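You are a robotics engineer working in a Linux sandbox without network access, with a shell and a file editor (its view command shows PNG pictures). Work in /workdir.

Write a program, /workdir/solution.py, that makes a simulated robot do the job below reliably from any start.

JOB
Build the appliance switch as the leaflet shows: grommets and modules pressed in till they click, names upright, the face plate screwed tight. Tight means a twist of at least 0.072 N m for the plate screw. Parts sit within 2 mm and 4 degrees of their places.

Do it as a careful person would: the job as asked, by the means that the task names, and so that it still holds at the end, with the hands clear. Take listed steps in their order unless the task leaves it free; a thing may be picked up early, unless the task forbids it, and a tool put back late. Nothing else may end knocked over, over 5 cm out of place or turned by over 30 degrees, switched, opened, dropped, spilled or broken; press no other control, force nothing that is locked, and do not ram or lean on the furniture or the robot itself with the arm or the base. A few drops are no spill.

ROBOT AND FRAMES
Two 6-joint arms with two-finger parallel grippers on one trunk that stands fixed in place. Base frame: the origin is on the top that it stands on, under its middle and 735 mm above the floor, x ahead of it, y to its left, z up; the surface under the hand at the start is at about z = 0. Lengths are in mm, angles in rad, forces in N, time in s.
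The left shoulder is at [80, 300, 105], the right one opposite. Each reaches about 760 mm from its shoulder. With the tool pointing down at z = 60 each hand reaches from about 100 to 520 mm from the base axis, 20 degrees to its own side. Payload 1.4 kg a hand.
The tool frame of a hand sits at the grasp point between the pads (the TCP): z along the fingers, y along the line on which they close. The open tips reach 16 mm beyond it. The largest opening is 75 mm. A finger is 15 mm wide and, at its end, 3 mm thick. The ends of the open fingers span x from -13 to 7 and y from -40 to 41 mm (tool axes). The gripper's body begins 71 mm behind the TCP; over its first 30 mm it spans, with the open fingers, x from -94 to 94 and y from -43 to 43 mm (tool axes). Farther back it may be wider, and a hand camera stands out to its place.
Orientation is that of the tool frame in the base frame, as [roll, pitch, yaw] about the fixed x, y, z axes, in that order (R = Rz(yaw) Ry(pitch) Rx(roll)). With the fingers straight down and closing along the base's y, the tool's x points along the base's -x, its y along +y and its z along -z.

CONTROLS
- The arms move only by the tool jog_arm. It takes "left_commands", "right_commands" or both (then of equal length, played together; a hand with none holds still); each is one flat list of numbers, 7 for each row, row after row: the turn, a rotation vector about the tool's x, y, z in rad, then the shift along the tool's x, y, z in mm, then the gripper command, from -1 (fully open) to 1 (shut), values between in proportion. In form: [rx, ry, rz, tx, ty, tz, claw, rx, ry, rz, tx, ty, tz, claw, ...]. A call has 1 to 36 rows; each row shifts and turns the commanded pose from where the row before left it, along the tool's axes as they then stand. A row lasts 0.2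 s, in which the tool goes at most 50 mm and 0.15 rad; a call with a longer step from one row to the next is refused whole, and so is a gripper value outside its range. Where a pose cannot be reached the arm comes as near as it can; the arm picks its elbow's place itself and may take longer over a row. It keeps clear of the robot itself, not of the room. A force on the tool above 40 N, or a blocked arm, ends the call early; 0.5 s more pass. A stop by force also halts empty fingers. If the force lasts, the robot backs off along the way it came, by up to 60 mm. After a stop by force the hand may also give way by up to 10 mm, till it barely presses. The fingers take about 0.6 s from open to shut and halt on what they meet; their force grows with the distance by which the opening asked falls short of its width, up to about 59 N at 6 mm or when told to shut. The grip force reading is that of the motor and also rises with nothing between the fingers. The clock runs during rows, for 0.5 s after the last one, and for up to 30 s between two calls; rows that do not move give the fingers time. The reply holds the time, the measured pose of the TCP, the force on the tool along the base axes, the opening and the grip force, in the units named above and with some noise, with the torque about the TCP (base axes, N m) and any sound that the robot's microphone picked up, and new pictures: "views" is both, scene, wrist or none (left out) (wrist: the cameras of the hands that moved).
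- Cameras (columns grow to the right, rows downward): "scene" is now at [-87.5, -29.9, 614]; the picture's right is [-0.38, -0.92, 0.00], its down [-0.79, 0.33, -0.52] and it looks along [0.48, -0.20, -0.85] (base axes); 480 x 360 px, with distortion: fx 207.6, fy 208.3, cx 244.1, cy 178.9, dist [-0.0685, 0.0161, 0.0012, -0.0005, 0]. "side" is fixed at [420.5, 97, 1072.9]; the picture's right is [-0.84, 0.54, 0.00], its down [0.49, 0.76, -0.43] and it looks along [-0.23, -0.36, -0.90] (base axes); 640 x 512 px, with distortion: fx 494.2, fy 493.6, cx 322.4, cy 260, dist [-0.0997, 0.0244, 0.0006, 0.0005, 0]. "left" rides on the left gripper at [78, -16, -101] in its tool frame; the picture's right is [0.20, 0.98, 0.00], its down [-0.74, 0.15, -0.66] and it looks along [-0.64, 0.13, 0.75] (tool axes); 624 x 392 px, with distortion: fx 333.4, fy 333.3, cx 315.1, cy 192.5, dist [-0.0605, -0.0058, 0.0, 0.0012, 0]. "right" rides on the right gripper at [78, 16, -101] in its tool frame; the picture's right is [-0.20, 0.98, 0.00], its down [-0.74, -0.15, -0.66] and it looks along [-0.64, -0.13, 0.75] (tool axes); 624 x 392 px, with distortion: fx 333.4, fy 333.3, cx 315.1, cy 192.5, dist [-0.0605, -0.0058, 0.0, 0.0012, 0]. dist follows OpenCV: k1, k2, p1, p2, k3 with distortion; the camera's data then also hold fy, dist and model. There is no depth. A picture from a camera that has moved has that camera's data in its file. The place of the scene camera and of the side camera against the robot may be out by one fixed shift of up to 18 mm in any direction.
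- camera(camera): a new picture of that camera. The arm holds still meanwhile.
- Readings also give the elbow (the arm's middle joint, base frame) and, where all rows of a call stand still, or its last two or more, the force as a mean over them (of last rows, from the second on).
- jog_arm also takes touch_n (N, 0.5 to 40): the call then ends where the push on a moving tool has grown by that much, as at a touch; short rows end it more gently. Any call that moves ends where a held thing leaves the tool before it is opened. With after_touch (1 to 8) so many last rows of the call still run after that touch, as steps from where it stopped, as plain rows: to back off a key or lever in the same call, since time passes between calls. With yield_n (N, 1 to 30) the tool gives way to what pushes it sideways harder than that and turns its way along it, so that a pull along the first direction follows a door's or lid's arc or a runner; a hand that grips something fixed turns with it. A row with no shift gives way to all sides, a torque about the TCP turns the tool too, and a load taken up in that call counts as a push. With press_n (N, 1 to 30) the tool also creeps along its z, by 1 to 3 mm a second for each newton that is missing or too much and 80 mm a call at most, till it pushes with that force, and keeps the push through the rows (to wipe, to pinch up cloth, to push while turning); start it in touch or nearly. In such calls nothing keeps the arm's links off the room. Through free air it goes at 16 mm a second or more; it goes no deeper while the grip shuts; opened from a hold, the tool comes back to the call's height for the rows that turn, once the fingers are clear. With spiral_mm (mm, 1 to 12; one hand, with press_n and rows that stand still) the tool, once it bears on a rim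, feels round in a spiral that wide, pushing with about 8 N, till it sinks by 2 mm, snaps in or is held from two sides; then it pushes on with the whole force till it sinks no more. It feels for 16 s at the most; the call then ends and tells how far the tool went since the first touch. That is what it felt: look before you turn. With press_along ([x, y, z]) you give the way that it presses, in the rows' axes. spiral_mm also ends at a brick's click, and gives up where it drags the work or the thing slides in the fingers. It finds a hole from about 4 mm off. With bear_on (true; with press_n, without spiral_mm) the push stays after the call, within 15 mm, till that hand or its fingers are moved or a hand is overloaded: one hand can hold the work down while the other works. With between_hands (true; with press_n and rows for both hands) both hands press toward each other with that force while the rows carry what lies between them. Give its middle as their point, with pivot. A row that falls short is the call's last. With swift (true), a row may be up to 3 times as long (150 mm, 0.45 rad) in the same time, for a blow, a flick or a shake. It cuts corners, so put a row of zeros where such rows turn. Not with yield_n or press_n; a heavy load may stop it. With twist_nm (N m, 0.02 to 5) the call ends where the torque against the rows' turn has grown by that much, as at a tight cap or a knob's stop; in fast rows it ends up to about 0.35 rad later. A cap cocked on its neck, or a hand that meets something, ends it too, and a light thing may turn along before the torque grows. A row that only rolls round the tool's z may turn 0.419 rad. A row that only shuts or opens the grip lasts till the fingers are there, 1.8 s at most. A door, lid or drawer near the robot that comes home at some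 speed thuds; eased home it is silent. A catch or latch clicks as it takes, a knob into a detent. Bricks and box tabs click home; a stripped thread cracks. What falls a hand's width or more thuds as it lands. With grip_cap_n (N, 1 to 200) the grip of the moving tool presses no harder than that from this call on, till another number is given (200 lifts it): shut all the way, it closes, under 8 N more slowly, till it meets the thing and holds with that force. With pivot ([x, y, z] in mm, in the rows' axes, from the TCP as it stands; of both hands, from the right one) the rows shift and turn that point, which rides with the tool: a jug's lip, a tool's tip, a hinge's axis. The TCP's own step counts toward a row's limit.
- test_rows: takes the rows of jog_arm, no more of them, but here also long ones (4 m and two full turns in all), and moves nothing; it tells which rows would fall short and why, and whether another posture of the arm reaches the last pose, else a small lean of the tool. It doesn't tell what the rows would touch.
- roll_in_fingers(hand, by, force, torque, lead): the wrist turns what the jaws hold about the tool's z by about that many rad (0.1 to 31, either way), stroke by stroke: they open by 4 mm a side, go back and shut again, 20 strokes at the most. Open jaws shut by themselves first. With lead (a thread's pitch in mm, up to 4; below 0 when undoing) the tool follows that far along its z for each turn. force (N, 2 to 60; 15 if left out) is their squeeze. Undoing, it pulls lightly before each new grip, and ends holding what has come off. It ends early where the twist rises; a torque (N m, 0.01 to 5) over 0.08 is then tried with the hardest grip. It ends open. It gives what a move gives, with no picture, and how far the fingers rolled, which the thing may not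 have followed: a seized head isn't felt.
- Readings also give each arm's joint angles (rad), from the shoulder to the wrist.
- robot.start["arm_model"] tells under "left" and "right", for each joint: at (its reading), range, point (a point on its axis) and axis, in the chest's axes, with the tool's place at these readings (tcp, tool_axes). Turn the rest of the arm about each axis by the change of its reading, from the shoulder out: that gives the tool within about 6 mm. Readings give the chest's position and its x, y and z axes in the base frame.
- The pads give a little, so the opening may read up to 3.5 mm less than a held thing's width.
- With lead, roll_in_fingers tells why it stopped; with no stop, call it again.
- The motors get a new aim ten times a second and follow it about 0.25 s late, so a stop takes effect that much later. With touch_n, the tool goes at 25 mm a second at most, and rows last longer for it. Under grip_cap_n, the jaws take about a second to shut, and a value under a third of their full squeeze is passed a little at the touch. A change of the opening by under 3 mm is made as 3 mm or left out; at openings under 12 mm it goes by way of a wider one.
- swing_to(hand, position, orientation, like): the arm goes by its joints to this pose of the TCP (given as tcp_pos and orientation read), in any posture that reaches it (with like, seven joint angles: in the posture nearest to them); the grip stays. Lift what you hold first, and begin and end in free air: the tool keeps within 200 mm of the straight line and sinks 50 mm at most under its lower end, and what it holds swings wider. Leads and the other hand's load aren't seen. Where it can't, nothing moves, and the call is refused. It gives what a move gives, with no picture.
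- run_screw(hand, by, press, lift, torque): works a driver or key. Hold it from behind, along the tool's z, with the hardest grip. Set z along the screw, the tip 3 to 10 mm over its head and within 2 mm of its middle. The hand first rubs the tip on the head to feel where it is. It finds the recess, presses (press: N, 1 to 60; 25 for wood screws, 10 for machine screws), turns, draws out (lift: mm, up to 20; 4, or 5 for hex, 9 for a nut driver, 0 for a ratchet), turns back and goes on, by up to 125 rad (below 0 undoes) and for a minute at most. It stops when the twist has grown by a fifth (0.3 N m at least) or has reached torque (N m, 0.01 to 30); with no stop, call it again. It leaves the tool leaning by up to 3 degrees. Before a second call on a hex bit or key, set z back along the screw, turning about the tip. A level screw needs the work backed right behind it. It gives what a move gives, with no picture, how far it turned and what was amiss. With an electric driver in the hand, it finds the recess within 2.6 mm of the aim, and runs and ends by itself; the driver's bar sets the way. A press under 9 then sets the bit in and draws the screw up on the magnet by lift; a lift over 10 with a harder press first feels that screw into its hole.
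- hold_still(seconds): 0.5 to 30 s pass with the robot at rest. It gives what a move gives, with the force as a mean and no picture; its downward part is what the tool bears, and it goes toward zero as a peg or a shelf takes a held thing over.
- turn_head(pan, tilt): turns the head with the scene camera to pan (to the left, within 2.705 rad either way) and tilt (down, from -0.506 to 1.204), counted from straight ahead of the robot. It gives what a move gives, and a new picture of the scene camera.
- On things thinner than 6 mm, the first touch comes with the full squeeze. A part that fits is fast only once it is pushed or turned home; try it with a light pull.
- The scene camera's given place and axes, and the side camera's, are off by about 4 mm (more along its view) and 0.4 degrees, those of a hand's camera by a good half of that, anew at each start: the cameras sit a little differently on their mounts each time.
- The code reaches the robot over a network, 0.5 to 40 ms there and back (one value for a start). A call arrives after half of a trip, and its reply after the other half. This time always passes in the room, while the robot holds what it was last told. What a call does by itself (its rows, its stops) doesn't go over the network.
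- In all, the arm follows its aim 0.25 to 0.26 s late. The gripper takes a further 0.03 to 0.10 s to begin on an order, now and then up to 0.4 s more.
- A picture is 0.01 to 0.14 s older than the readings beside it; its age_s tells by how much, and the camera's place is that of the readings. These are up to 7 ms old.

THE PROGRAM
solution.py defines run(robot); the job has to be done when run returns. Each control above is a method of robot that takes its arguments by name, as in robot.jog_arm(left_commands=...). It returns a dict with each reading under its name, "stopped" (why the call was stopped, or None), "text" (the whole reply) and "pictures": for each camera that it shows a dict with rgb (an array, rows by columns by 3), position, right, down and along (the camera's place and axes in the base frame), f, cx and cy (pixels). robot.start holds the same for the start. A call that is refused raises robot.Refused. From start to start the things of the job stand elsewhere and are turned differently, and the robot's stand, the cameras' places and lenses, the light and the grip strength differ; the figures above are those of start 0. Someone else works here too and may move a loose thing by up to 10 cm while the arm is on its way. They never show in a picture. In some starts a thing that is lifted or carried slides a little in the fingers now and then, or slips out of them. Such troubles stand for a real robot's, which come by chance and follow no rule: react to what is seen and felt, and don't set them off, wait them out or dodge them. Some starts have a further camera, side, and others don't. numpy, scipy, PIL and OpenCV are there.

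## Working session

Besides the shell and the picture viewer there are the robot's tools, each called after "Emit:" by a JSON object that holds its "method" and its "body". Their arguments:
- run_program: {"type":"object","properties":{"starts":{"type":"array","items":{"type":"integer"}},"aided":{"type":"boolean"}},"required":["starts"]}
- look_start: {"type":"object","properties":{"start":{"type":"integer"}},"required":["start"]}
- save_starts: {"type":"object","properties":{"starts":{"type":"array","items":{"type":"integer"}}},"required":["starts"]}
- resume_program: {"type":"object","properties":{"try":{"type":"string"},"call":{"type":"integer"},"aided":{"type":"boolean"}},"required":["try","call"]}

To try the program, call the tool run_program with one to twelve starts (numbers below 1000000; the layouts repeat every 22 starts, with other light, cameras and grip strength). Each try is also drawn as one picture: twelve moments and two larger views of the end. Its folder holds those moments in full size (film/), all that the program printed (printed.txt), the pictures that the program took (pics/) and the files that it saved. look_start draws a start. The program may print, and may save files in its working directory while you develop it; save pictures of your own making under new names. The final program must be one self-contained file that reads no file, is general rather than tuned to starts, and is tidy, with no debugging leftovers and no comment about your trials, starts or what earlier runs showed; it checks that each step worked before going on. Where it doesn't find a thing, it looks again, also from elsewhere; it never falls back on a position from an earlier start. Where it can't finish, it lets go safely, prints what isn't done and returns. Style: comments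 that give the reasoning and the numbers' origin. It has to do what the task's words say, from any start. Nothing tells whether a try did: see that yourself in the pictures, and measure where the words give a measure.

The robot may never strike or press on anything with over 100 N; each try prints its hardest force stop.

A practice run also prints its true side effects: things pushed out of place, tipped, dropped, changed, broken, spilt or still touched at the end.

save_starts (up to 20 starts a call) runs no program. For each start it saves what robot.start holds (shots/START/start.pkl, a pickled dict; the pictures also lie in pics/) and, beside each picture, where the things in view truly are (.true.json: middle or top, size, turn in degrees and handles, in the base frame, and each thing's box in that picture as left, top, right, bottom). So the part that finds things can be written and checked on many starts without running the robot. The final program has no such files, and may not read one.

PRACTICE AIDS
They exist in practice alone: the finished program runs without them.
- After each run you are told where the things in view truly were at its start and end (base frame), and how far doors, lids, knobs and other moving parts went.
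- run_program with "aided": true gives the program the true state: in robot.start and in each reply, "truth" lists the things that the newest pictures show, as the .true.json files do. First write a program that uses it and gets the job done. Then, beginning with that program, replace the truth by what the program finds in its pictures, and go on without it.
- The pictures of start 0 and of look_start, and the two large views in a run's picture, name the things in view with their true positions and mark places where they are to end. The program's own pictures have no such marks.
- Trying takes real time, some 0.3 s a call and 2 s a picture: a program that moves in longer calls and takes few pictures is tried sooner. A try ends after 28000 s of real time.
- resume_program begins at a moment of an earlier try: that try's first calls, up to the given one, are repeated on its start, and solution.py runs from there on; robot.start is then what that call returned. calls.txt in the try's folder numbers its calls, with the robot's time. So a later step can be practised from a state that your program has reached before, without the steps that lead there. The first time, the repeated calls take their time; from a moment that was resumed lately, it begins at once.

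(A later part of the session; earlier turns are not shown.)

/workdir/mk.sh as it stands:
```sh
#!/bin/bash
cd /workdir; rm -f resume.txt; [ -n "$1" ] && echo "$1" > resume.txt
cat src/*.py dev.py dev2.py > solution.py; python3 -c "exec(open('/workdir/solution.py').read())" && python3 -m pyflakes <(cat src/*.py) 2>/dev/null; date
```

```bash
cd /workdir && cat src/g_build.py
```

```text
# ---------------------------------------------------------------------------------------------
# The job
# ---------------------------------------------------------------------------------------------

SCREW_SLOTS = (20, -20)     # y of the screws in their block
SCREW_FOOT = 11             # the height of their feet there
SCREW_PROUD = 5             # how far a head stands over the plate before it is turned
PITCH = 0.8                 # of an M5 thread
TWIST = 0.08                # N m: the 0.072 asked for, and a margin
STROKE_OPENING = 16         # any wider, and the 3 mm tips may catch on the plate's edges, 12 mm from a screw


class Step:
    """A part and its seat in the box's frame; entry is the height at which it starts to go in.

    Parts are held with the camera looking along their -y, so for a part that is alike either way
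    round the seat's yaw says from which side the hand comes.
    """

    def __init__(self, title, kind, seat, entry, name=None):
        self.title, self.kind, self.seat, self.entry, self.name = title, kind, seat, entry, name
        # How deep below the entry it may catch: a screw has to find the plate's hole and the post's.
        self.rims = (0, THICK) if kind is SCREWS else (0,)
        self.home = None            # where the part was taken from
        self.last = None            # where it left the fingers
        self.astray = None          # the part, if it has been seen to lie amiss since
        self.misses = 0             # how often it has stood on a rim
        self.shift = np.zeros(2)    # by how much its aim is changed for that
        self.error = np.zeros(3)    # by how much pictures misplace it in this grip
        self.presses = 0
        self.turned = 0.0           # rad by which a screw has been turned in

    def stood(self, high, ray):
        """For a part that stands on a rim and shows so high over it. A picture leaves a part's
        distance open, so what is amiss in height is amiss along the line of sight. Besides, the
        next tries go round in a widening spiral."""
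        count = self.misses % 12
        self.shift = 0.45 * np.sqrt(count) * heading(2.4 * count)           # the golden angle leaves no gaps
        if self.kind is PLATES:
            self.error = np.clip(self.error[2] + high, 0, 1.8) * ray
        else:                       # a chamfer may have let it in a little, so this is less sure
            self.shift += 0.7 * np.clip(high, -2, 2) * ray[:2]

    def caught(self, off):
        """For a tilted plate. The window's edge at its high end lies on a module, so the plate
        belongs farther that way, by about its play."""
        self.shift = np.clip(self.shift + 0.7 * np.array([-off[4], off[3]]) / np.linalg.norm(off[3:5]), -2, 2)


def leaflet_steps():
    """The leaflet's steps, up to the screws standing in their holes."""
    # The fingers slope outward on the side away from the camera: that side faces the box's middle.
    steps = [Step(f"{side} grommet", GROMMETS, flat(*hole, FLOOR - FLANGE[0], yaw), FLOOR)
             for side, hole, yaw in zip(("left", "right"), HOLES, (0, np.pi))]
    steps += [Step(f"{side} yoke", YOKES, flat(x, 0, LEDGE, np.pi), RIM - 1)
              for side, x in zip(("top", "bottom"), ROWS)]
    # A row is filled toward the camera, so that no neighbour hides the next window.
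    top = LEDGE + THICK
    for x, names in zip(ROWS, np.reshape(list(COLOURS), (2, 4)).tolist()):
        steps += [Step(f"{name} module", MODULES, flat(x, y, top - BEZEL[0]), top, name)
                  for y, name in zip(WINDOWS[::-1], names[::-1])]
    # A seated plate measures a third of a millimetre off the box's middle.
    steps += [Step("face plate", PLATES, flat(-0.35, -0.25, RIM, np.pi), top - BEZEL[0] + BEZEL[1])]
    return steps + [Step(f"{side} screw", SCREWS, flat(0, y, RIM - 3, np.pi / 2 - 0.2), RIM + THICK)
                    for side, y in zip(("left", "right"), POSTS)]


class Builder:
    def __init__(self, robot):
        self.arm = Arm(robot, "right")
        self.eye = Eye(self.arm)
        self.table = Table(self.eye)
        self.steps = leaflet_steps()
        self.step = None            # the one in hand
        self.held = None            # its part's pose in the tool's frame
        self.doubts = 0             # failures and inspections since it was gripped
        self.slots = list(SCREW_SLOTS)

    def prepare(self):
        self.arm.anchor()
        self.eye.calibrate()
        self.table.survey()

    def persist(self, step, advance, tries=12):
        """Calls advance until it says that the step is done, and gets clear after each failure."""
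        self.step, failures = step, 0
        for _ in range(5 * tries):
            try:
                if advance():
                    return
            except (Failed, self.arm.robot.Refused) as trouble:
                print(f"{step.title}: {trouble}")
                failures += 1
                self.get_clear()
                if failures == tries:
                    break
                self.doubts += 1
        raise Failed(f"{step.title}: given up")

    def fit_part(self, step):
        def advance():
            """Does what is next, going by what the fingers hold and the camera sees."""
            if self.holds() and self.doubts >= 5 and step.kind is not SCREWS:
                self.put_back()                     # the next grip may be a better one
            elif self.holds():
                if self.doubts % 2:                 # after a failure, unless that was of an inspection
                    self.inspect()
                self.insert()
            elif step.last is not None and self.sits():
                return True
            elif step.kind is SCREWS:
                self.pick_screw()
            else:
                self.pick()

        self.arm.heard = ""
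        self.persist(step, advance)
        if step.kind is not SCREWS:
            self.table.built = Shape((self.table.built, np.eye(4)), (step.kind.shape, step.seat))
        if step.name:
            self.table.names.remove(step.name)

    def grips(self):
        """Whether the opening suits the part. The pads give, so it reads up to 3.5 mm too narrow."""
        return self.arm.claw == 1 and -3.6 < self.arm.opening - self.step.kind.width < 1.5

    def holds(self):
        return self.held is not None and self.grips()

    def part(self):
        return self.arm.tool @ self.held

    def rise(self, height=105):
        arm = self.arm
        if arm.tool[2, 3] < height - 5:
            arm.move(arm.leaned(moved(arm.tool, z=12)), pace=10, learn=False)
            arm.move(arm.leaned(at_height(arm.tool, max(height, arm.tool[2, 3]))), learn=False)
        arm.anchor()

    def get_clear(self):
        """After a failure. A part may also slip out on the way up, so that is tried again."""
        arm = self.arm
        for attempt in range(4):
            if self.held is not None and not self.grips():
                self.step.last, self.held = self.part(), None
            try:
                if attempt > 1:                     # by the shoulder alone, which is always in range
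                    arm.sink(-30)
                return self.rise()
            except (Failed, arm.robot.Refused) as trouble:
                print(f"On the way up: {trouble}")
        raise Failed("the hand does not come clear")

    def let_go(self, room):
        self.step.last, self.held = self.part(), None
        self.arm.grip(self.step.kind.width + 2 * room)
        self.rise(110)

    def put_back(self):
        """Sets the held part down where it was taken from."""
        arm, step = self.arm, self.step
        down = arm.leaned(step.home @ inverse(self.held))
        arm.travel(moved(down, z=25))
        arm.move(moved(down, z=3), pace=10)
        arm.sink(arm.tool[2, 3] - down[2, 3] + 1.5)
        self.let_go(5)
        step.last = None

    # ----- taking parts -----

    def grasps(self, thing):
        """All ways to take a thing, the plainest first: (cost, its pose, the tool's in that, opening).

        The thing's frame is turned so that the camera looks along its y.
        """
        arm, kind = self.arm, thing.kind
        bearing = np.arctan2(*(thing.pose[:2, 3] - arm.axis)[::-1])
        # Only on the rack can the fingertips reach below a part.
        tips = kind.tips if abs(thing.pose[2, 3] - RAILS) < 9 else max(kind.tips, 2.5)
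        sides = (-1, 1) if kind is MODULES else (-1,)
        leans = (-0.4, -0.25, -0.1, 0, 0.1, 0.2, 0.3, 0.4, 0.5, 0.6)
        # A lean across the pads tips the part as they shut, which a screw in its hole won't do.
        cants = (0,) if kind is SCREWS else (0, -0.08, 0.08, -0.16, 0.16)
        # Close to the arm's foot the hand stays to one side, and one finger draws the part over.
        asides = (0, -7, 7, -13, 13) if kind in SMALL and arm.reach(thing.pose) < 170 else (0,)
        options = []
        for k, side, lean, cant, aside, room in itertools.product(
                range(kind.turns), sides, leans, cants, asides, (7, 4.5)):
            T = thing.pose @ flat(yaw=2 * np.pi * k / kind.turns)
            hold = hand_at(aside, 0, tips, side * np.pi / 2, lean) @ pose(rotation=turn([cant, 0, 0]))
            cost = (abs(wrap(yaw_of(T) + side * np.pi / 2 - bearing)) + 3 * (side > 0) + 0.4 * (7 - room)
                    + 4 * abs(lean - 0.3 * (kind is SCREWS)) + 15 * abs(cant) + 0.2 * abs(aside))
            options.append((cost, T, hold @ pose((0, 0, -TIPS)), min(75, kind.width + 2 * (room + abs(aside)))))
        return sorted(options, key=lambda option: option[0])

    def plan_grasp(self, thing):
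        """The plainest grasp that is in reach and clear of everything else: (hold, opening)."""
        arm, blocks = self.arm, self.table.work().blocks + self.table.obstacles(but=thing)
        best, plan = -np.inf, None
        for cost, T, hold, opening in self.grasps(thing):
            if -cost < best:
                break
            if arm.joints_for(T @ hold, margin=0.035) is None:
                continue
            try:
                way = arm.way_out(T @ hold, 105)
                way += [pose((a[:3, 3] + b[:3, 3]) / 2, b[:3, :3]) for a, b in zip(way, way[1:])]
                # A move ends up to 3 mm off, so each millimetre less than that weighs heavily.
                merit = min(clearance(np.vstack([arm.outline(tool, opening) for tool in way]), blocks) - 3.5, 0) - cost
                if merit > best and arm.keeps_off_itself(T @ hold):
                    best, plan = merit, (T, hold, opening)
            except Failed:
                continue
        if plan is None:
            raise Failed(f"the {thing.kind.name} is out of reach")
        thing.pose = plan[0]
        self.arm.ask(plan[2])
        return plan[1]

    def shut_on(self, T):
        """Grips the part at T, and works out how it lies then: flat pads square it and centre it."""
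        arm, kind, before = self.arm, self.step.kind, self.arm.opening
        arm.grip(0)
        if not self.grips():
            opening = arm.opening
            arm.grip(before)
            raise Failed(f"the fingers shut to {opening} mm, which is no {kind.name}")
        held = inverse(arm.tool) @ T
        pinch = apply(held, (0, 0, kind.tips + 4)) * [1, 0, 1]
        held[:3, :3] = turn(np.cross(held[:3, 0], [0, np.sign(held[1, 0]), 0])) @ held[:3, :3]
        self.held = pose(pinch, held[:3, :3]) @ pose((0, 0, -kind.tips - 4))
        self.doubts, self.step.error = 0, np.zeros(3)
        if self.step.home is None:
            self.step.home = self.part()

    def pick(self):
        """Comes down in stages and looks again at each, since the part may be moved meanwhile."""
        arm, table, step, kind = self.arm, self.table, self.step, self.step.kind
        if step.last is not None and not step.astray and kind in FLAT:
            step.astray = table.find_fallen(kind, step.last)
        thing = step.astray or table.find(kind, step.name)
        hold = self.plan_grasp(thing)
        arm.travel(moved(thing.pose @ hold, z=45))
        view = self.eye.look()
        table.confirm(thing, view, 30 if kind in FLAT else 15)
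        if kind in SMALL:
            table.scan(view, SMALL)
        hold = self.plan_grasp(thing)
        over = arm.leaned(moved(thing.pose @ hold, z=kind.size[2] - kind.tips + 8))
        if np.linalg.norm(gap(over, arm.tool)[3:]) > 0.5:
            arm.travel(over)
        else:
            arm.move(over)
        table.confirm(thing, self.eye.look(), 6)
        if step.name and not step.astray and table.choose(kind, step.name) is not thing:
            raise Failed("from close by, the module has another colour")
        grasp = arm.leaned(thing.pose @ hold)
        arm.move(at_height(grasp, (grasp[2, 3] + over[2, 3]) / 2), moved(grasp, z=1), pace=15)
        # A grip that is too deep would stand on the yoke before the module has clicked.
        for _ in range(3):
            arm.level((thing.pose @ hold)[2, 3])
            table.confirm(thing, self.eye.look(), 3)
            if abs(gap(thing.pose @ hold, arm.tool)[2]) < 1.2:
                break
        self.shut_on(thing.pose)
        table.forget(thing)
        step.last = step.astray = None
        if not self.nearly_home():
            tilt = tilt_of(thing.pose)
            arm.move(arm.leaned(moved(arm.tool, z=30 + 70 * tilt)), pace=20, learn=False)
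            if tilt > 0.04:                         # its low edge would catch on the way
                arm.move(arm.leaned(flat(*self.part()[:3, 3], yaw_of(self.part())) @ inverse(self.held)), pace=20)
            arm.anchor()
            self.find_held(self.eye.look())

    def pick_screw(self):
        """Takes the next screw by its head. The block's edges show where it stands."""
        arm, table = self.arm, self.table
        if not self.slots:
            raise Failed("no screw is left in the block")
        block = table.find(BLOCKS)
        block.pose = flat(*block.pose[:3, 3], wrap(yaw_of(block.pose) - yaw_of(table.layout), np.pi)
                          + yaw_of(table.layout))
        screw = Thing(SCREWS, block.pose @ pose((0, self.slots[0], SCREW_FOOT)))
        hold = self.plan_grasp(screw)
        slot = inverse(block.pose) @ screw.pose
        arm.travel(moved(screw.pose @ hold, z=40))
        table.confirm(block, self.eye.look(), 15)
        arm.move(arm.leaned(moved(block.pose @ slot @ hold, z=12)))
        # The finger that comes first tips the screw, and the pads keep it so: the hand is centred.
        for round_ in range(3):
            table.confirm(block, self.eye.look(), 6)
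            before = arm.aim
            arm.settle(block.pose @ slot @ hold, (0, 0, TIPS), 0.5, 9, round_ == 0)
            if arm.aim is before:
                break
        arm.level((block.pose @ slot @ hold)[2, 3], 0.6)
        table.confirm(block, self.eye.look(), 3)
        self.shut_on(block.pose @ slot)
        self.slots.pop(0)
        self.step.last = None
< truncated lines 304-338 >
    def inspect(self):
        """Looks at the held part afresh, over the place that it came from, each time a little
        differently. A screw does not show against wood: it goes where the modules lay."""
        arm, change = self.arm, self.doubts % 3
        if self.step.kind is SCREWS:
            bearing = 0.15 * change - 1.2
            arm.travel(hand_at(*(arm.axis + 240 * heading(bearing)), 105, bearing))
        else:
            arm.travel(moved(self.step.home @ inverse(self.held), z=45 + 5 * change))
        self.find_held(self.eye.look())
        self.doubts += self.doubts % 2

    # ----- putting them in -----

    def see_box(self, view, part):
        """The box's pose as this view has it. Close up that beats the calibration by a millimetre."""
        eye, built, front = self.eye, self.table.built, Shape((self.step.kind.shape, part))

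        def fits(guesses, spread, reaches):
            return [Fit(view, built, T, [spread] * 3 + [spread / 250] * 3, reaches, front) for T in guesses]

        found = fits([eye.box], 1.5, (6, 4, 3, 2))
        if found[0].match < 0.78:
            # Neighbouring edges may have been mixed up, or the box pushed, by the hand or by someone.
            found += fits([moved(eye.box, x, y) for x in (-2, 0, 2) for y in (-2, 0, 2)], 1.5, (4, 3, 2, 2))
            found += fits([eye.box] + box_places(view, built, eye.box), 3, (10, 8, 6, 4, 3, 2))
        # Another place has to fit clearly better, and a far one much better: the rows repeat themselves.
        fit = max(found, key=lambda fit: fit.match + 0.05 * (fit is found[0]) - 0.1 * (apart(fit.pose, eye.box) > 10))
        if fit.match < 0.55 or apart(fit.pose, eye.box) > 10:
            self.rise(120)
            if self.holds() and self.step.kind is PLATES:   # it would hide the box
                self.put_back()
            eye.find_box_again(built)
            raise Failed("the box was not where it had been")
        if apart(fit.pose, eye.box) > 3:
            eye.box = flat(*fit.pose[:2, 3], 0, yaw_of(fit.pose))
        return fit.pose

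    def see_entry(self, touching=False):
        """Looks at the held part and the box. Gives the pose at which the part starts to go in."""
        view, kind = self.eye.look(), self.step.kind
        # A long part may be swung by what it touches; a small one stays, and hardly shows then.
        # A screw does not show against the brass plate at all.
        if kind in FLAT or (kind in SMALL and not touching):
            match, held = self.fit_held(view, np.zeros(6), [0.15, 0.3, 0.8, 0.03 if touching else 0.01, 0.005, 0.005])
            if match > 0.72:
                self.held = held
            elif match < 0.45:
                raise Failed(f"the {kind.name} has shifted in the fingers")
        elif not self.holds():
            raise Failed(f"the {kind.name} has left the fingers")
        entry = self.see_box(view, self.part()) @ at_height(self.step.seat, self.step.entry)
        if kind is SCREWS and not touching:
            # Along the line of sight the hole tells more than the box's edges do. Across it, the
            # plate may sit off the post below, so the screw is aimed between the two.
            across, along = hole_offset(view, entry)
            entry = entry @ pose((across / 2, along - 0.3, 0))
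        return moved(entry, *self.step.error)

    def ray(self):
        """The line of sight to the held part, scaled to a height of 1."""
        ray = self.part()[:3, 3] - (self.arm.tool @ self.eye.mount)[:3, 3]
        return ray / ray[2]

    def carry_over(self, T):
        """Brings the held part over a pose in the box's frame, to 14 mm above its entry."""
        over = at_height(self.eye.box @ T, self.step.entry + 14) @ inverse(self.held)
        self.arm.travel(over, 85 + max(self.step.kind.tips, 8) + TIPS)

    def feel_plate(self):
        """So little shows of a held screw that its distance is out by up to 3 mm. Setting its foot
        on the plate, beside the hole, settles that."""
        step = self.step
        self.carry_over(moved(step.seat, y=-0.15 * step.seat[1, 3]))
        step.error = np.zeros(3)
        entry = self.see_entry()
        self.arm.sink(self.part()[2, 3] - entry[2, 3] + 5, self.held[:3, 3])
        step.error = gap(self.part(), self.see_entry(touching=True))[2] * self.ray()
        self.rise()

    def line_up(self):
        """Settles the held part over its entry, looking again until that changes nothing."""
        arm, step = self.arm, self.step
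        self.carry_over(step.seat)
        depth = 0.7 * step.rims[-1]                 # its arc has to pass all rims; the last is the tightest
        for round_ in range(4):
            entry, before = self.see_entry(), arm.aim
            arm.settle(moved(entry, *step.shift, -depth) @ inverse(self.held), self.held[:3, 3],
                       0.35 if step.kind is SCREWS else 0.45, 8 + depth, round_ == 0)
            if arm.aim is before:
                break
        return entry

    def rub(self, entry):
        """Slides the plate to and fro across the rows, ever harder, until it drops over them.
        Modules sit a little askew, which leaves it less play than a picture can tell."""
        arm, rest = self.arm, self.arm.aim
        for k in range(16):
            push = (0.6 + 0.2 * k) * (-1) ** k * self.eye.box[:3, 0] + [0, 0, -1.5]     # N
            arm.ramp(rest + arm.lag_for(push, self.held[:3, 3]), 4 + k // 2)
            if self.part()[2, 3] < entry[2, 3] - 2:
                break
        arm.ramp(rest, 4)

    def enter(self, entry, depth):
        """Lowers the held part past a rim. The arm gives, so only a picture tells if it did.
        Gives the entry as last seen, or None if the part stands on the rim."""
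        arm, step, foot = self.arm, self.step, self.held[:3, 3]
        arm.sink(self.part()[2, 3] - entry[2, 3] + depth + step.kind.inside + 2.5, foot)
        for again in (False, True):
            if again and step.kind is PLATES:
                self.rub(entry)
            elif again:                             # it may only rub on the hole's wall: a light push
                arm.ramp(arm.q + arm.sag + arm.lag_for([0, 0, -7], foot), 4)
            entry = self.see_entry(touching=True)
            off = gap(self.part(), entry)
            tilted = step.kind in FLAT and np.linalg.norm(off[3:5]) > 0.035
            if off[2] + depth < -step.kind.inside and not tilted:
                return entry
        if tilted and step.kind is PLATES:
            step.caught(off)
        else:
            step.stood(off[2] + depth, self.ray())
        step.misses += 1
        if step.misses % 4 == 0:
            raise Failed("it keeps standing on the rim")
        self.rise()

    def press(self, seated, forces):
        """Pushes harder and harder, straight down, until there is a click."""
        arm, foot = self.arm, self.held[:3, 3]
        for force in forces:
            q = arm.joints_for(at_height(seated, arm.tool[2, 3]), arm.q)
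            if q is None or (self.step.kind.clicks and "snap" in arm.heard):
                break
            arm.ramp(q + arm.sag + arm.lag_for([0, 0, -force], foot), 3)
        arm.ramp(arm.q + arm.sag, 3)

    def nearly_home(self):
        """Whether the held part is in its hole and only wants a harder push."""
        step, part = self.step, self.part()
        return step.kind.clicks and apart(part, self.eye.box @ step.seat) < 5 and part[2, 3] < step.entry - 2.5

    def insert(self):
        arm, step, kind = self.arm, self.step, self.step.kind
        if kind is SCREWS and step.misses % 4 == 0:
            self.feel_plate()
        if self.nearly_home():
            entry = self.see_entry(touching=True)
        else:
            entry = self.line_up()
            for depth in step.rims:
                entry = self.enter(entry, depth)
                if entry is None:
                    return
        step.presses += 1
        if kind in (PLATES, SCREWS):
            # The modules guide the plate down the last 4 mm, and the post holds a screw upright.
            arm.ramp(arm.q + arm.sag, 2)
            return self.let_go(1.5 if kind is PLATES else 5.5)
        # From here on the part is not to be pulled: the box would come up with it.
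        try:
            seated = moved(entry, z=step.seat[2, 3] - step.entry) @ inverse(self.held)
            arm.move(seated, pace=8, learn=False)
            self.press(seated, range(11, 36, 4) if kind.clicks else [5])
        finally:
            self.let_go(3)

    def sits(self):
        """Whether the part that has left the fingers is home. If it lies amiss, that is noted."""
        step, kind = self.step, self.step.kind
        seat = self.eye.box @ step.seat
        step.astray = None
        # A frame that lies off along its bars still fits most edges, so it must have been let go here.
        if apart(step.last, seat) > (6 if kind in FLAT else 25):
            return False
        if kind is SCREWS:
            return step.presses > 0                 # it was seen to go in, and is felt when turned
        if kind.clicks and "snap" in self.arm.heard:
            return True
        for yaw in (None, -0.9, 0.9):
            if yaw is not None:
                self.arm.travel(hand_at(*seat[:2, 3], 110, yaw_of(self.eye.box) + yaw))
            view = self.eye.look()
            box = self.see_box(view, seat)
            fits = [Fit(view, kind.shape, moved(box @ step.seat, z=high), [2, 2, 3, 0.04, 0.04, 0.05],
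                        front=Shape((self.table.built, box))) for high in (0, 4, 8, 12, 17)]
            fit = max(fits, key=lambda fit: fit.match + 0.05 * (fit is fits[0]))
            if fit.match < (0.83 if kind in FLAT else SURE - 0.06):     # the box's edges mimic a frame's
                continue
            off = gap(fit.pose, box @ step.seat)
            # 2 mm and 4 degrees are allowed; a picture is good to half of that, and less in height.
            if np.linalg.norm(off[:2]) < 2.2 and off[2] < 2.8 and abs(off[3:]).max() < (0.06 if kind.clicks else 0.03):
                if not kind.clicks:
                    return True
                if step.presses >= 3:
                    print(f"{step.title}: in its place after three hard pushes, but no click was heard")
                    return True
            step.astray = Thing(kind, fit.pose)
        if step.astray and kind is PLATES and tilt_of(step.astray.pose) > 0.04:
            step.caught(gap(step.astray.pose, seat))
        print(f"{step.title}: it is not home yet")
        return False

    # ----- tightening -----

    def turn_in(self, turns):
        """Turns a screw by its head, stroke by stroke, until it has made so many turns or is tight."""
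        arm, step = self.arm, self.step
        arm.ask(STROKE_OPENING)
        seat = self.eye.box @ step.seat
        first, last = yaw_of(self.eye.box) + 1.3, yaw_of(self.eye.box) - 1.3
        arm.travel(hand_at(*seat[:2, 3], 110, (first + last) / 2))
        hole = self.see_box(self.eye.look(), seat) @ at_height(step.seat, step.entry)

        def over(yaw, height):
            return hand_at(*hole[:2, 3], step.entry + TIPS + height, yaw)

        stops, leeway = 0, 0.6
        for _ in range(32):
            if step.turned > 2 * np.pi * turns:
                return True
            proud = SCREW_PROUD - PITCH * step.turned / (2 * np.pi)
            # The pads pop off a head unless they cover 3 of its 4 mm, and must not scrape the plate.
            height = 0.3 if stops else max(proud - 0.7, 0.3)
            if apart(arm.tool, hole) > 7:
                raise Failed("the hand has been pushed off the screw")
            arm.anchor()
            # The hand wanders by millimetres as it rolls back, so it does that high over the plate,
            # and then a little forward, or the wrist's friction would count as twist.
            arm.move(at_height(arm.tool, over(first, height + 8)[2, 3]), over(first + 0.2, height + 8),
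                     over(first, height + 6), over(first, height + 1.5))
            arm.level(over(first, height)[2, 3], 0.5)
            if gap(arm.tool, over(first, height))[2] > leeway:
                leeway += 0.2                       # it may be the plate that keeps the hand up
                continue
            arm.grip(0)
            roll = arm.q[5]
            try:
                if not self.grips():
                    raise Failed(f"the fingers shut to {arm.opening} mm, which is no screw's head")
                # A stop may come from the arm's own friction, so it has to come again, and more
                # often if the thread is not yet used up.
                if stops >= (2 if proud < 1 else 5):
                    # A last stroke in which the pads slip leaves all the twist that they can give.
                    arm.move(over(first - 1.2, height), pace=20, learn=False)
                    return True
                arm.move(over(last, height), learn=False, twist_nm=TWIST)
                stops = 0
            except Failed as trouble:
                if "torque" in str(trouble):
                    stops += 1
                elif "left the tool" not in str(trouble):
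                    raise
            finally:
                step.turned += abs(arm.q[5] - roll)
                arm.grip(STROKE_OPENING)
        raise Failed("the twist does not rise")

    def screw_tight(self):
        """Both threads are started first: pads that slip on a tight head may jolt the box enough
        to throw out a screw that only stands in its hole. One that fails does not stop the other."""
        for turns in (2, np.inf):
            loose = []
            for step in self.steps[-2:]:
                try:
                    self.persist(step, partial(self.turn_in, turns), 6)
                except Failed:
                    loose.append(step.title)
                self.get_clear()
        if loose:
            raise Failed(f"the twist was not reached at the {' and the '.join(loose)}")

    def withdraw(self):
        """Ends with an empty, open hand, over the table and clear of the work."""
        arm = self.arm
        self.get_clear()
        if self.holds():
            self.put_back()
        arm.ask(75)
        arm.travel(hand_at(*(arm.axis + 280 * heading(-1.1)), 140, -1.1), 120)


def run(robot):
    builder = Builder(robot)
    jobs = [("finding the things", builder.prepare)]
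    jobs += [(step.title, partial(builder.fit_part, step)) for step in builder.steps]
    jobs += [("tightening", builder.screw_tight)]
    try:
        while jobs:
            jobs[0][1]()
            jobs.pop(0)
        print("The switch is built.")
    except (Failed, robot.Refused) as trouble:
        print(f"Stopped: {trouble}. Not done: {', '.join(title for title, _ in jobs)}.")
    try:
        builder.withdraw()
    except (Failed, robot.Refused) as trouble:
        print(f"The hand could not be withdrawn: {trouble}")
```

```bash
cd /workdir && cat dev.py dev2.py; cat src/a_geometry.py src/b_arm.py
```

```text
# ---- development wrapper
import pickle,time,traceback,builtins,sys,os
np.set_printoptions(suppress=True,precision=2,linewidth=200)
LOG=[];VIEWS=[];MOVES=[]
class Rec:
    def __init__(s,r): s._r=r; s.start=r.start; s.Refused=r.Refused; s.n=0; s.npic={}
    def __getattr__(s,name):
        f=getattr(s._r,name)
        def call(**kw):
            s.n+=1; rep=f(**kw)
            for k in rep.get('pictures',{}): s.npic[k]=s.npic.get(k,0)+1
            LOG.append((name,{k:v for k,v in kw.items() if 'commands' not in k},{k:v for k,v in rep.items() if k not in('pictures','text')})); return rep
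        return call
_look=Eye.look
def look(s,*a,**k):
    v=_look(s,*a,**k); v.n=len(VIEWS)
    VIEWS.append(dict(side=s.arm.side,call=s.arm.robot.n,k=s.arm.robot.npic[s.arm.side],camera=v.camera,tool=s.arm.tool,q=s.arm.q,opening=s.arm.opening,box=s.box)); return v
Eye.look=look
_send=Arm.send
def send(s,aims,**k):
    q0=s.q; a0=s.aim
    try: _send(s,aims,**k)
    finally: MOVES.append((s.robot.n,q0,a0,s.aim,s.q,s.sag.copy(),len(aims)))
Arm.send=send
def s6(d): return (np.asarray(d)*[1,1,1,1e3,1e3,1e3]).round(1)
T0=time.time()
def note(*a):
    t=next((r['time'] for n,k,r in LOG[::-1] if 'time' in r),0)
    NOTES.write(f'[{len(LOG)} v{len(VIEWS)-1} {t:.0f}s] '+' '.join(f'{x:.2f}' if isinstance(x,float) else str(x) for x in a)+'\n'); NOTES.flush()
_run=run
def run(robot):
    global NOTES
    NOTES=open('notes.txt','w')
    try: _run(Rec(robot))
    except Exception: print(traceback.format_exc()[-1500:]); note(traceback.format_exc())
    finally: pickle.dump(dict(log=LOG,views=VIEWS,moves=MOVES,real=(T0,time.time()),start={k:v for k,v in robot.start.items() if k!='pictures'}),open('log.pkl','wb'))

# ---- tracing
def things(name=''):
    t=next((r['truth'] for n,k,r in LOG[::-1] if r.get('truth')),[]); t=t['things'] if isinstance(t,dict) else t
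    return [x for x in t if name in x['name']]
def trace(cls,name,fmt=None):
    f=getattr(cls,name)
    def g(s,*a,**k):
        try: r=f(s,*a,**k)
        except Failed as e:
            if not getattr(e,'told',0): note('  !!',name,str(e)[:150]); e.told=1
            raise
        if fmt:
            m=fmt(s,r,*a,**k)
            if m is not None: note(' ',name,*m)
        return r
    setattr(cls,name,g)
FITS=[]
_fi=Fit.__init__
def fi(s,view,shape,guess,*a,**k): _fi(s,view,shape,guess,*a,**k); s.guess=guess; FITS.append(s); del FITS[:-8]
Fit.__init__=fi
def fs(f): return (f'{f.match:.2f}/{f.shown:.1f}',s6(gap(f.pose,f.guess)))
def bestfit(n): return fs(max(FITS[-n:],key=lambda f:f.match))
trace(Table,'confirm',lambda s,r,t,v,rad:(t.kind.name,*bestfit(2),t.colours[-1] if t.colours else ''))
trace(Table,'survey',lambda s,r:[f'\n      {t.kind.name} {t.pose[:3,3].round()} {np.degrees(yaw_of(t.pose)):.0f} m{t.match:.2f} '+(f'{min(COLOURS,key=t.unlike)} {min(map(t.unlike,COLOURS)):.2f} n{len(t.colours)}' if t.colours else '') for t in s.things])
trace(Eye,'calibrate',lambda s,r:('off',s.arm.offsets*1e3,'box',s6(to_step(s.box)),'mount',s6(to_step(inverse(MOUNT)@s.mount)),len(s.sightings)))
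trace(Eye,'find_box_again',lambda s,r,*a:(s6(to_step(s.box)),))
trace(Builder,'plan_grasp',lambda s,r,t:(t.pose[:3,3].round(),'yaw %.0f'%np.degrees(wrap(yaw_of(t.pose@r)+np.pi)),'z',(r[:3,2]).round(2),'aside %.0f'%apply(r,(0,0,TIPS))[0],'open %.0f'%(37.5*(1-s.arm.claw)),'room %.1f'%clearance(s.arm.outline(t.pose@r,37.5*(1-s.arm.claw)),s.table.obstacles(t))))
trace(Builder,'shut_on',lambda s,r,t:(s.arm.opening,s.arm.reply['right_grip_force'],'held',s.held[:3,3].round(1),'off',(inverse(s.arm.tool)@t)[1,3]))
_fh=Builder.fit_held; HM=[]
def fit_held(s,view,slide,spread):
    r=_fh(s,view,slide,spread); HM.append(r[0])
    if spread[0]<.2: note('  held',f'{r[0]:.2f}',s6(to_step(inverse(s.held)@r[1])),s.arm.opening)
    return r
Builder.fit_held=fit_held
_sh=Builder.find_held
def find_held(s,view):
    h=s.held; HM.clear()
    try: _sh(s,view)
    except Failed as e: note('  !! find_held',str(e),np.round(sorted(HM)[-3:],2)); e.told=1; raise
    note('  find_held',f'{max(HM):.2f} n{len(HM)}',s6(to_step(inverse(h)@s.held)),s.arm.opening)
Builder.find_held=find_held
_sb=Builder.see_box
def see_box(s,view,part):
    FITS.clear(); VIEWS[-1].update(part=part,step=s.step.title); b=s.eye.box
    try: r=_sb(s,view,part)
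    except Failed as e: note('  !! see_box',str(e),[round(float(f.match),2) for f in FITS]); e.told=1; raise
    note('  see_box',[round(float(f.match),2) for f in FITS],s6(gap(r,b))); return r
Builder.see_box=see_box
trace(Builder,'feel_plate',lambda s,r:(s.step.error,))
trace(Builder,'line_up',lambda s,r,*a:(s6(gap(s.part(),r)),'shift',s.step.shift))
trace(Builder,'see_entry',lambda s,r,**k:(s6(gap(s.part(),r)),) if (s.part()-r)[2,3]<3 else None)
trace(Builder,'enter',lambda s,r,e,d:('on the rim',d) if r is None else None)
trace(Builder,'press',lambda s,r,S,f:(s6(gap(s.arm.tool,S)),s.arm.heard,'F',max(x[2]['right_ft_force'][2] for x in LOG[-4:] if 'right_ft_force' in x[2])))
trace(Builder,'sits',lambda s,r:(r,*(bestfit(5) if FITS and (s.step.kind in FLAT or not r) else ())))
trace(Arm,'send',lambda s,r,*a,**k:('heard',s.reply['heard']) if s.reply.get('heard','snap')!='snap' else ('stroke',s.opening,s.reply['right_grip_force'],'lag %.0f'%((s.aim-s.q-s.sag)[5]*1e3),s.tool[:3,3].round(1)) if 'twist_nm' in k else None)
for n in('pick','insert','pick_screw','turn_in','put_back'): trace(Builder,n,lambda s,r,*a:('done',))
_persist=Builder.persist
STATES={}
def persist(s,step,adv,*a,**k):
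    title=(('start ' if adv.args[0]<9 else 'tighten ') if isinstance(adv,partial) else '')+step.title
    if RESUME:
        if title==_title: GO[0]=1
        if GO[0]!=1: return
    def strip(t): return (t.kind.name,{k:v for k,v in t.__dict__.items() if k!='kind'})
    STATES[title]=pickle.dumps(dict(call=s.arm.robot.n+RESUME.get('call',0),arm={k:v for k,v in s.arm.__dict__.items() if k in('offsets','sag','claw','aim','ring')},eye={k:v for k,v in s.eye.__dict__.items() if k!='arm'},things=[strip(t) for t in s.table.things],turned=[x.turned for x in s.steps],slots=s.slots,layout=s.table.layout))
    pickle.dump(STATES,open('states.pkl','wb')); note('==',title,'call',s.arm.robot.n+RESUME.get('call',0)); _persist(s,step,adv,*a,**k)
    if RESUME and title==_last: GO[0]=2
Builder.persist=persist
RESUME={}; GO=[0]
if os.path.exists('/workdir/resume.txt'):
    _d,_title,_last=(open('/workdir/resume.txt').read().strip().split('|')+[''])[:3]
    _S=pickle.load(open(f'/workdir/runs/{_d}/states.pkl','rb'))
    RESUME=pickle.loads(_S[_title] if _title in _S else _S['setting the '+_title])
    def prepare(s):
        s.arm.__dict__.update(RESUME['arm']); s.eye.__dict__.update(RESUME['eye']); s.slots=RESUME.get('slots',s.slots); s.table.layout=RESUME.get('layout',s.eye.box)
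        for x,t in zip(s.steps,RESUME.get('turned',())): x.turned=t
        K={k.name:k for k in globals().values() if isinstance(k,Kind)}
        for k,d in RESUME['things']: t=Thing(K[k],None); t.__dict__.update(d); s.table.things.append(t)
    Builder.prepare=prepare
trace(Table,'find_fallen',lambda s,r,k,l:('last',l[:3,3].round(),'->',None if r is None else (r.pose[:3,3].round(),round(np.degrees(yaw_of(r.pose))),round(np.degrees(tilt_of(r.pose)))),[(x['centre'],x['yaw'],x['tilt']) for x in things(k.name)]))
trace(Builder,'rub',lambda s,r,e:(s6(gap(s.part(),e)),))
"""Builds the appliance switch with the right arm, guided by that arm's hand camera."""
import itertools
from functools import lru_cache, partial

import cv2
import numpy as np
from scipy import ndimage, optimize
from scipy.spatial.transform import Rotation


class Failed(Exception):
    """A step that did not work; the message says what was seen or felt."""


# ---------------------------------------------------------------------------------------------
# Poses: 4 x 4 matrices, in mm and rad
# ---------------------------------------------------------------------------------------------

def turn(vector):
    return cv2.Rodrigues(np.asarray(vector, float))[0]


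def pose(position=(0, 0, 0), rotation=None):
    T = np.eye(4)
    T[:3, 3] = position
    if rotation is not None:
        T[:3, :3] = rotation
    return T


def flat(x=0, y=0, z=0, yaw=0):
    return pose((x, y, z), turn([0, 0, yaw]))


def inverse(T):
    return pose(-T[:3, :3].T @ T[:3, 3], T[:3, :3].T)


def apply(T, points):
    return np.asarray(points, float) @ T[:3, :3].T + T[:3, 3]


def from_step(step):
    """The pose for six numbers: a shift and a rotation vector."""
    return pose(step[:3], turn(step[3:]))


def to_step(T):
    return np.r_[T[:3, 3], Rotation.from_matrix(T[:3, :3]).as_rotvec()]


def gap(goal, now):
    """The shift and the turn, in base axes, that lead from one pose to another."""
    return np.r_[goal[:3, 3] - now[:3, 3], to_step(goal @ inverse(now))[3:]]


def moved(T, x=0, y=0, z=0):
    return pose((x, y, z)) @ T


def at_height(T, z):
    return moved(T, z=z - T[2, 3])


def yaw_of(T):
    return np.arctan2(T[1, 0], T[0, 0])


def tilt_of(T):
    return np.arccos(np.clip(T[2, 2], -1, 1))


def wrap(angle, period=2 * np.pi):
    return (angle + period / 2) % period - period / 2


def heading(angle):
    return np.array([np.cos(angle), np.sin(angle)])


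def apart(A, B):
    """The distance of two poses, seen from above."""
    return np.linalg.norm(A[:2, 3] - B[:2, 3])


def hand_at(x, y, z, yaw, lean=0.0):
    """The tool pointing down, its camera looking along yaw; lean swings the tips that way."""
    return flat(x, y, z, yaw) @ pose(rotation=turn([0, np.pi - lean, 0]))


# ---------------------------------------------------------------------------------------------
# The arm
# ---------------------------------------------------------------------------------------------

JOINTS = [0, 1, 3, 4, 5, 6]                                 # the third of the seven never moves
STIFFNESS = np.array([80, 80, 80, 10, 10, 10]) * 1e3        # N mm/rad: force read over lag read
FRICTION = np.array([5, 10, 11, 11, 7, 6]) * 1e-3           # rad by which a moving joint trails
MOST_SAG = 0.014                                            # rad; more than that is no sag but a touch


def eased(rows):
    """Shares of a way, slow at both ends and nowhere faster than in so many even rows."""
    rows = int(np.ceil(rows * np.pi / 2)) + 1
    return (1 - np.cos(np.arange(1, rows + 1) * np.pi / rows)) / 2


class Chain:
    """The arm's kinematics, from robot.start["arm_model"]."""

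    def __init__(self, start, side):
        model, chest = start["arm_model"][side], np.array(start["chest position"])
        self.rest = np.array(model["at"])[JOINTS]
        self.limits = np.array(model["range"])[JOINTS]
        self.points = np.array(model["point"])[JOINTS] + chest
        axes = np.array(model["axis"])[JOINTS]
        self.axes = axes / np.linalg.norm(axes, axis=1, keepdims=True)
        self.tool = pose(model["tcp"] + chest,
                         Rotation.from_matrix(np.transpose(model["tool_axes"])).as_matrix())

    def forward(self, q):
        """The tool's pose and its Jacobian."""
        R, t, axes, points = np.eye(3), np.zeros(3), [], []
        for axis, point, angle in zip(self.axes, self.points, q - self.rest):
            axes.append(R @ axis)
            points.append(R @ point + t)
            R = R @ turn(axis * angle)
            t = points[-1] - R @ point
        T = pose(t, R) @ self.tool
        return T, np.vstack([np.cross(axes, T[:3, 3] - points).T, np.transpose(axes)])

    def solve(self, goal, q):
        """The joint angles near q that give this pose, or None."""
        for _ in range(40):
            T, J = self.forward(q)
            step = np.linalg.lstsq(J, gap(goal, T), rcond=None)[0]
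            if abs(step).max() < 1e-5:
                return q
            q = q + step * min(1, 0.3 / abs(step).max())
        return None


class Arm:
    """Moves the hand to true poses in spite of joint offsets, sag and friction.

    A joint comes to rest short of its aim by sag + friction in the way it last went. The sag is
    tracked from move to move and both are added to the aim. Since rows are steps from the last
    commanded pose, that pose is kept here as well.
    """

    def __init__(self, robot, side):
        self.robot, self.side = robot, side
        self.chain = Chain(robot.start, side)
        self.axis = self.chain.points[0, :2]        # where the arm's first joint stands
        self.offsets = np.zeros(6)                  # true joint angle minus reading
        self.sag = np.zeros(6)
        self.ring = 290                             # how far from its axis the hand swings freely
        self.claw = -1.0
        self.heard = ""
        self.read(robot.start)
        self.aim = self.q.copy()

    def read(self, reply):
        """Takes in a reply. Joint and pose readings are merged, each weighed by its noise."""
        self.reply = reply
        q = np.array(reply[self.side + "_joint angles"])[JOINTS]
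        told = pose(reply[self.side + "_tcp_pos"],
                    Rotation.from_euler("xyz", reply[self.side + "_orientation"]).as_matrix())
        T, J = self.chain.forward(q)
        weight = 1 / np.array([0.15] * 3 + [1.5e-3] * 3)
        rows = np.vstack([J * weight[:, None], np.eye(6) / 0.7e-3])
        self.q = q + np.linalg.lstsq(rows, np.r_[gap(told, T) * weight, np.zeros(6)], rcond=None)[0]
        self.opening = reply[self.side + "_opening"]
        self.heard += str(reply.get("heard", ""))

    @property
    def tool(self):
        return self.chain.forward(self.q + self.offsets)[0]

    def joints_for(self, goal, near=None, margin=0.02):
        """The readings at which the hand truly has this pose, or None if it is out of reach."""
        if near is None:
            # The posture at the start, swung toward the goal and rolled to its yaw.
            bearing = np.arctan2(*(goal[:2, 3] - self.axis)[::-1])
            near = np.r_[bearing, self.chain.rest[1:5], wrap(bearing - yaw_of(goal) + np.pi)]
        q = self.chain.solve(goal, near + self.offsets)
        if q is None:
            return None
        q = q - self.offsets
        low, high = self.chain.limits.T
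        return q if ((q > low + margin) & (q < high - margin)).all() else None

    def outline(self, T, opening):
        """Points on the hand at T, and on the wrist's motor: 168 mm behind the TCP that sticks out
        from the roll axis by 100 mm, always away from the arm's foot."""
        hub = apply(T, (-44, 0, -168))
        side = np.r_[heading(np.arctan2(*(hub[:2] - self.axis)[::-1]) + np.pi / 2), 0]
        axes = np.array([np.cross(T[:3, 2], side), side, T[:3, 2]])
        motor = np.array(list(itertools.product(range(0, 106, 15), (-34, -12, 12, 34), (-34, 34))))
        return np.vstack([apply(T, hand_points(opening)), hub + motor @ axes])

    def leaned(self, goal):
        """The pose with the tips swung outward as far as the wrist's range makes necessary."""
        out = goal[:2, 3] - self.axis
        hinge = np.array([out[1], -out[0], 0]) / np.linalg.norm(out)
        for lean in np.arange(0, 0.9, 0.03):
            T = pose(goal[:3, 3], turn(lean * hinge) @ goal[:3, :3])
            if self.joints_for(T, margin=0.035) is not None:
                return T
        raise Failed("a pose is out of reach")

    def rows(self, aims):
        """The rows through these joint aims, as jog_arm takes them; a still row is exactly zero."""
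        poses = [self.chain.forward(aim)[0] for aim in [self.aim, *aims]]
        steps = [to_step(inverse(a) @ b).round(7) for a, b in zip(poses, poses[1:])]
        return {self.side + "_commands": [float(value) for step in steps
                                          for value in (*step[3:], *step[:3], self.claw)]}

    def send(self, aims, **options):
        """Plays a list of joint aims, one to a row."""
        for first in range(0, len(aims), 36):
            some = aims[first:first + 36]
            self.read(self.robot.jog_arm(**self.rows(some), **options))
            self.check()
            self.aim = some[-1]

    def check(self):
        """After a call that ended early, the commanded pose is the measured one."""
        if self.reply["stopped"] or any("out of reach" in key for key in self.reply):
            self.aim = self.q.copy()
            raise Failed(self.reply["stopped"] or "a pose was out of reach")

    def anchor(self):
        """Makes the commanded pose known again, as it shifts a little whenever the hand bears on
        something. swing_to is the one control that sets it outright."""
        self.aim = self.q + self.sag
        T = self.chain.forward(self.aim)[0]
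        self.read(self.robot.swing_to(
            hand=self.side, position=T[:3, 3].tolist(),
            orientation=Rotation.from_matrix(T[:3, :3]).as_euler("xyz").tolist(),
            like=self.reply[self.side + "_joint angles"]))
        self.check()

    def path(self, start, goal, pace, q):
        """Joint angles along a straight line, eased at both ends, at most pace mm to a row."""
        step = gap(goal, start)
        rows = max(np.linalg.norm(step[:3]) / pace, np.linalg.norm(step[3:]) / min(0.13, pace / 200))
        path = []
        for share in eased(rows):
            q = self.joints_for(pose(start[:3, 3] + share * step[:3],
                                     turn(share * step[3:]) @ start[:3, :3]), q)
            if q is None:
                raise Failed("a pose on the way is out of reach")
            path.append(q)
        return path

    def move(self, *goals, pace=40, learn=True, **options):
        """Goes through these poses along straight lines."""
        start, path = self.tool, [self.q]
        for goal in goals:
            path += self.path(start, goal, pace, path[-1])
            start = goal
        self.follow(path, learn, **options)

    def swing(self, start, end):
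        """Joint angles straight from one posture to another, eased at both ends."""
        poses = [self.chain.forward(q)[0] for q in np.linspace(start, end, 11)]
        steps = np.array([to_step(inverse(a) @ b) for a, b in zip(poses, poses[1:])])
        rows = 10 * max(np.linalg.norm(steps[:, :3], axis=1).max() / 40,
                        np.linalg.norm(steps[:, 3:], axis=1).max() / 0.13)
        return [start + share * (end - start) for share in eased(rows)]

    def way_out(self, T, height):
        """The poses that lead from T up to a height and in to where the arm can swing freely."""
        way = [T]
        if T[2, 3] < height - 3:
            way.append(self.leaned(at_height(T, height)))
        if self.reach(T) > self.ring + 1:
            way.append(self.leaned(self.drawn_in(way[-1], self.ring)))
        return way

    def reach(self, T):
        return np.linalg.norm(T[:2, 3] - self.axis)

    def drawn_in(self, T, reach):
        return moved(T, *((T[:2, 3] - self.axis) * min(0, reach / self.reach(T) - 1)))

    def route(self, goal, height=105):
        """The way to a pose over the top of what is on the table, the TCP at this height or more."""
        start, goal, path = self.tool, self.leaned(goal), [self.q]
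        out, back = self.way_out(start, height), self.way_out(goal, height)[::-1]
        for a, b in zip(out, out[1:]):
            path += self.path(a, b, 40, path[-1])
        path += self.swing(path[-1], self.joints_for(back[0]))
        for a, b in zip(back, back[1:]):
            path += self.path(a, b, 40, path[-1])
        return path

    def travel(self, goal, height=105):
        self.follow(self.route(goal, height))

    def keeps_off_itself(self, goal):
        """Asks the robot whether it can go there. It only ever minds poses near the arm's foot."""
        if self.reach(goal) > 200:
            return True
        path = self.route(self.drawn_in(goal, self.reach(goal) - 4))
        aims = [path[k] + self.sag for k in np.linspace(0, len(path) - 1, 12).astype(int)]
        return "fall short" not in self.robot.test_rows(**self.rows(aims))["text"]

    def follow(self, path, learn=True, **options):
        """Plays a path of joint angles. In touch with things, learn is to be off."""
        lag, aims, ways = self.aim - self.q - self.sag, [], np.zeros(6)
        for before, q in zip(path, path[1:]):
            # A joint that turns about first has to be led through its friction; one that hardly
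            # moves keeps its lag, as breaking it loose would only scatter it.
            share = np.clip(abs(q - before) / 0.004, 0, 1)
            lag = lag + share * (np.sign(q - before) * FRICTION * 0.8 - lag)
            ways = ways + share * (np.sign(q - before) - ways)
            aims.append(q + self.sag + np.clip(lag, -1.5 * FRICTION, 1.5 * FRICTION))
        self.send(aims, **options)
        if learn:
            self.learn(0.3 * abs(ways) * (self.aim - self.q - self.sag - ways * FRICTION))

    def learn(self, change):
        self.sag = np.clip(self.sag + change, -MOST_SAG, MOST_SAG)

    def shake(self, q, used=True):
        """Brings the joints in use to q by a dying shake, which frees them from their friction."""
        aim = np.where(used, q + self.sag, self.aim)
        swing = FRICTION * [1, 1, -1, 1, 1, 1] * used       # the elbow against shoulder and wrist
        way = self.swing(self.aim, aim) if abs(aim - self.aim).max() > 0.04 else []
        self.send(way + [aim + swing * size * (-1) ** k for k, size in enumerate(np.linspace(2.8, 0.9, 10))]
                  + [aim])
        self.learn(0.6 * (self.aim - self.q - self.sag) * used)

    def jacobian(self, point):
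        """For a point that rides with the tool."""
        T, J = self.chain.forward(self.q + self.offsets)
        J[:3] += np.cross(J[3:].T, T[:3, :3] @ point).T
        return J

    def settle(self, goal, point=(0, 0, 0), within=0.45, above=8.0, afresh=True):
        """Stops above a goal pose, on the arc on which sink() then brings a point of the tool to
        within so many mm of where the goal has it."""
        allowed = np.array([within, within, 2.5, 0.015, 0.015, 0.008])
        target = self.joints_for(goal, self.q)
        if target is None:
            raise Failed("a pose is out of reach")
        target[1] += above / self.jacobian(point)[2, 1]
        if afresh:
            self.shake(target)
        for _ in range(7):
            # What is left of an error once the shoulder has brought the point down, and the height.
            J = self.jacobian(point)
            J = (J - np.outer(J[:, 1] * [1, 1, 0, 1, 1, 1], J[2]) / J[2, 1]) / allowed[:, None]
            error = J @ (target - self.q)
            if abs(error).max() < 1:
                return
            # Each joint that is shaken comes to rest some 1.5 mrad off: use those that leave least.
            options = []
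            for used in map(np.array, itertools.product((False, True), repeat=6)):
                if used.any():
                    change = np.zeros(6)
                    change[used] = np.linalg.lstsq(J[:, used], error, rcond=None)[0]
                    left = np.sum((error - J @ change) ** 2) + np.sum((1.2e-3 * J[:, used]) ** 2)
                    options.append((left + 0.01 * used.sum() + np.sum((change / 0.03) ** 2), change, used))
            _, change, used = min(options, key=lambda option: option[0])
            self.shake(self.q + change, used)

    def sink(self, depth, point=(0, 0, 0)):
        """Lowers the hand by the shoulder alone. The other joints stay stuck, so the line is kept."""
        change = -depth / self.jacobian(point)[2, 1]
        aim = self.aim.copy()
        aim[1] = self.q[1] + self.sag[1] + change + np.sign(change) * FRICTION[1]
        rows = 2 + int(abs(depth) / 3)
        self.send([self.aim + (aim - self.aim) * (k + 1) / rows for k in range(rows)])

    def level(self, height, within=0.8):
        """Brings the TCP to a height that it is near already, unless something is in the way."""
        sag = self.sag
        for _ in range(5):
            if abs(self.tool[2, 3] - height) < within:
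                return
            self.sink(self.tool[2, 3] - height)
            self.learn(np.eye(6)[1] * 0.7 * np.clip(height - self.tool[2, 3], -2, 2) / self.jacobian((0, 0, 0))[2, 1])
        self.sag = sag

    def lag_for(self, force, point=(0, 0, 0)):
        """How far the aims must lie beyond the joints for this force at a point of the tool."""
        return self.jacobian(point)[:3].T @ force / STIFFNESS

    def ramp(self, aim, rows):
        self.send([self.aim + (aim - self.aim) * (k + 1) / rows for k in range(rows)])

    def ask(self, opening):
        """Sets the opening in mm for the rows to come; 0 is the hardest grip."""
        self.claw = float(np.clip(1 - opening / 37.5, -1, 1))

    def grip(self, opening):
        self.ask(opening)
        self.send([self.aim])
```

```bash
cd /workdir && ./mk.sh && tail -5 solution.py | cut -c1-150
```

```text
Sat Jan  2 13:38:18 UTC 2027
        K={k.name:k for k in globals().values() if isinstance(k,Kind)}
        for k,d in RESUME['things']: t=Thing(K[k],None); t.__dict__.update(d); s.table.things.append(t)
    Builder.prepare=prepare
trace(Table,'find_fallen',lambda s,r,k,l:('last',l[:3,3].round(),'->',None if r is None else (r.pose[:3,3].round(),round(np.degrees(yaw_of(r.pose))),r
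trace(Builder,'rub',lambda s,r,e:(s6(gap(s.part(),e)),))
```

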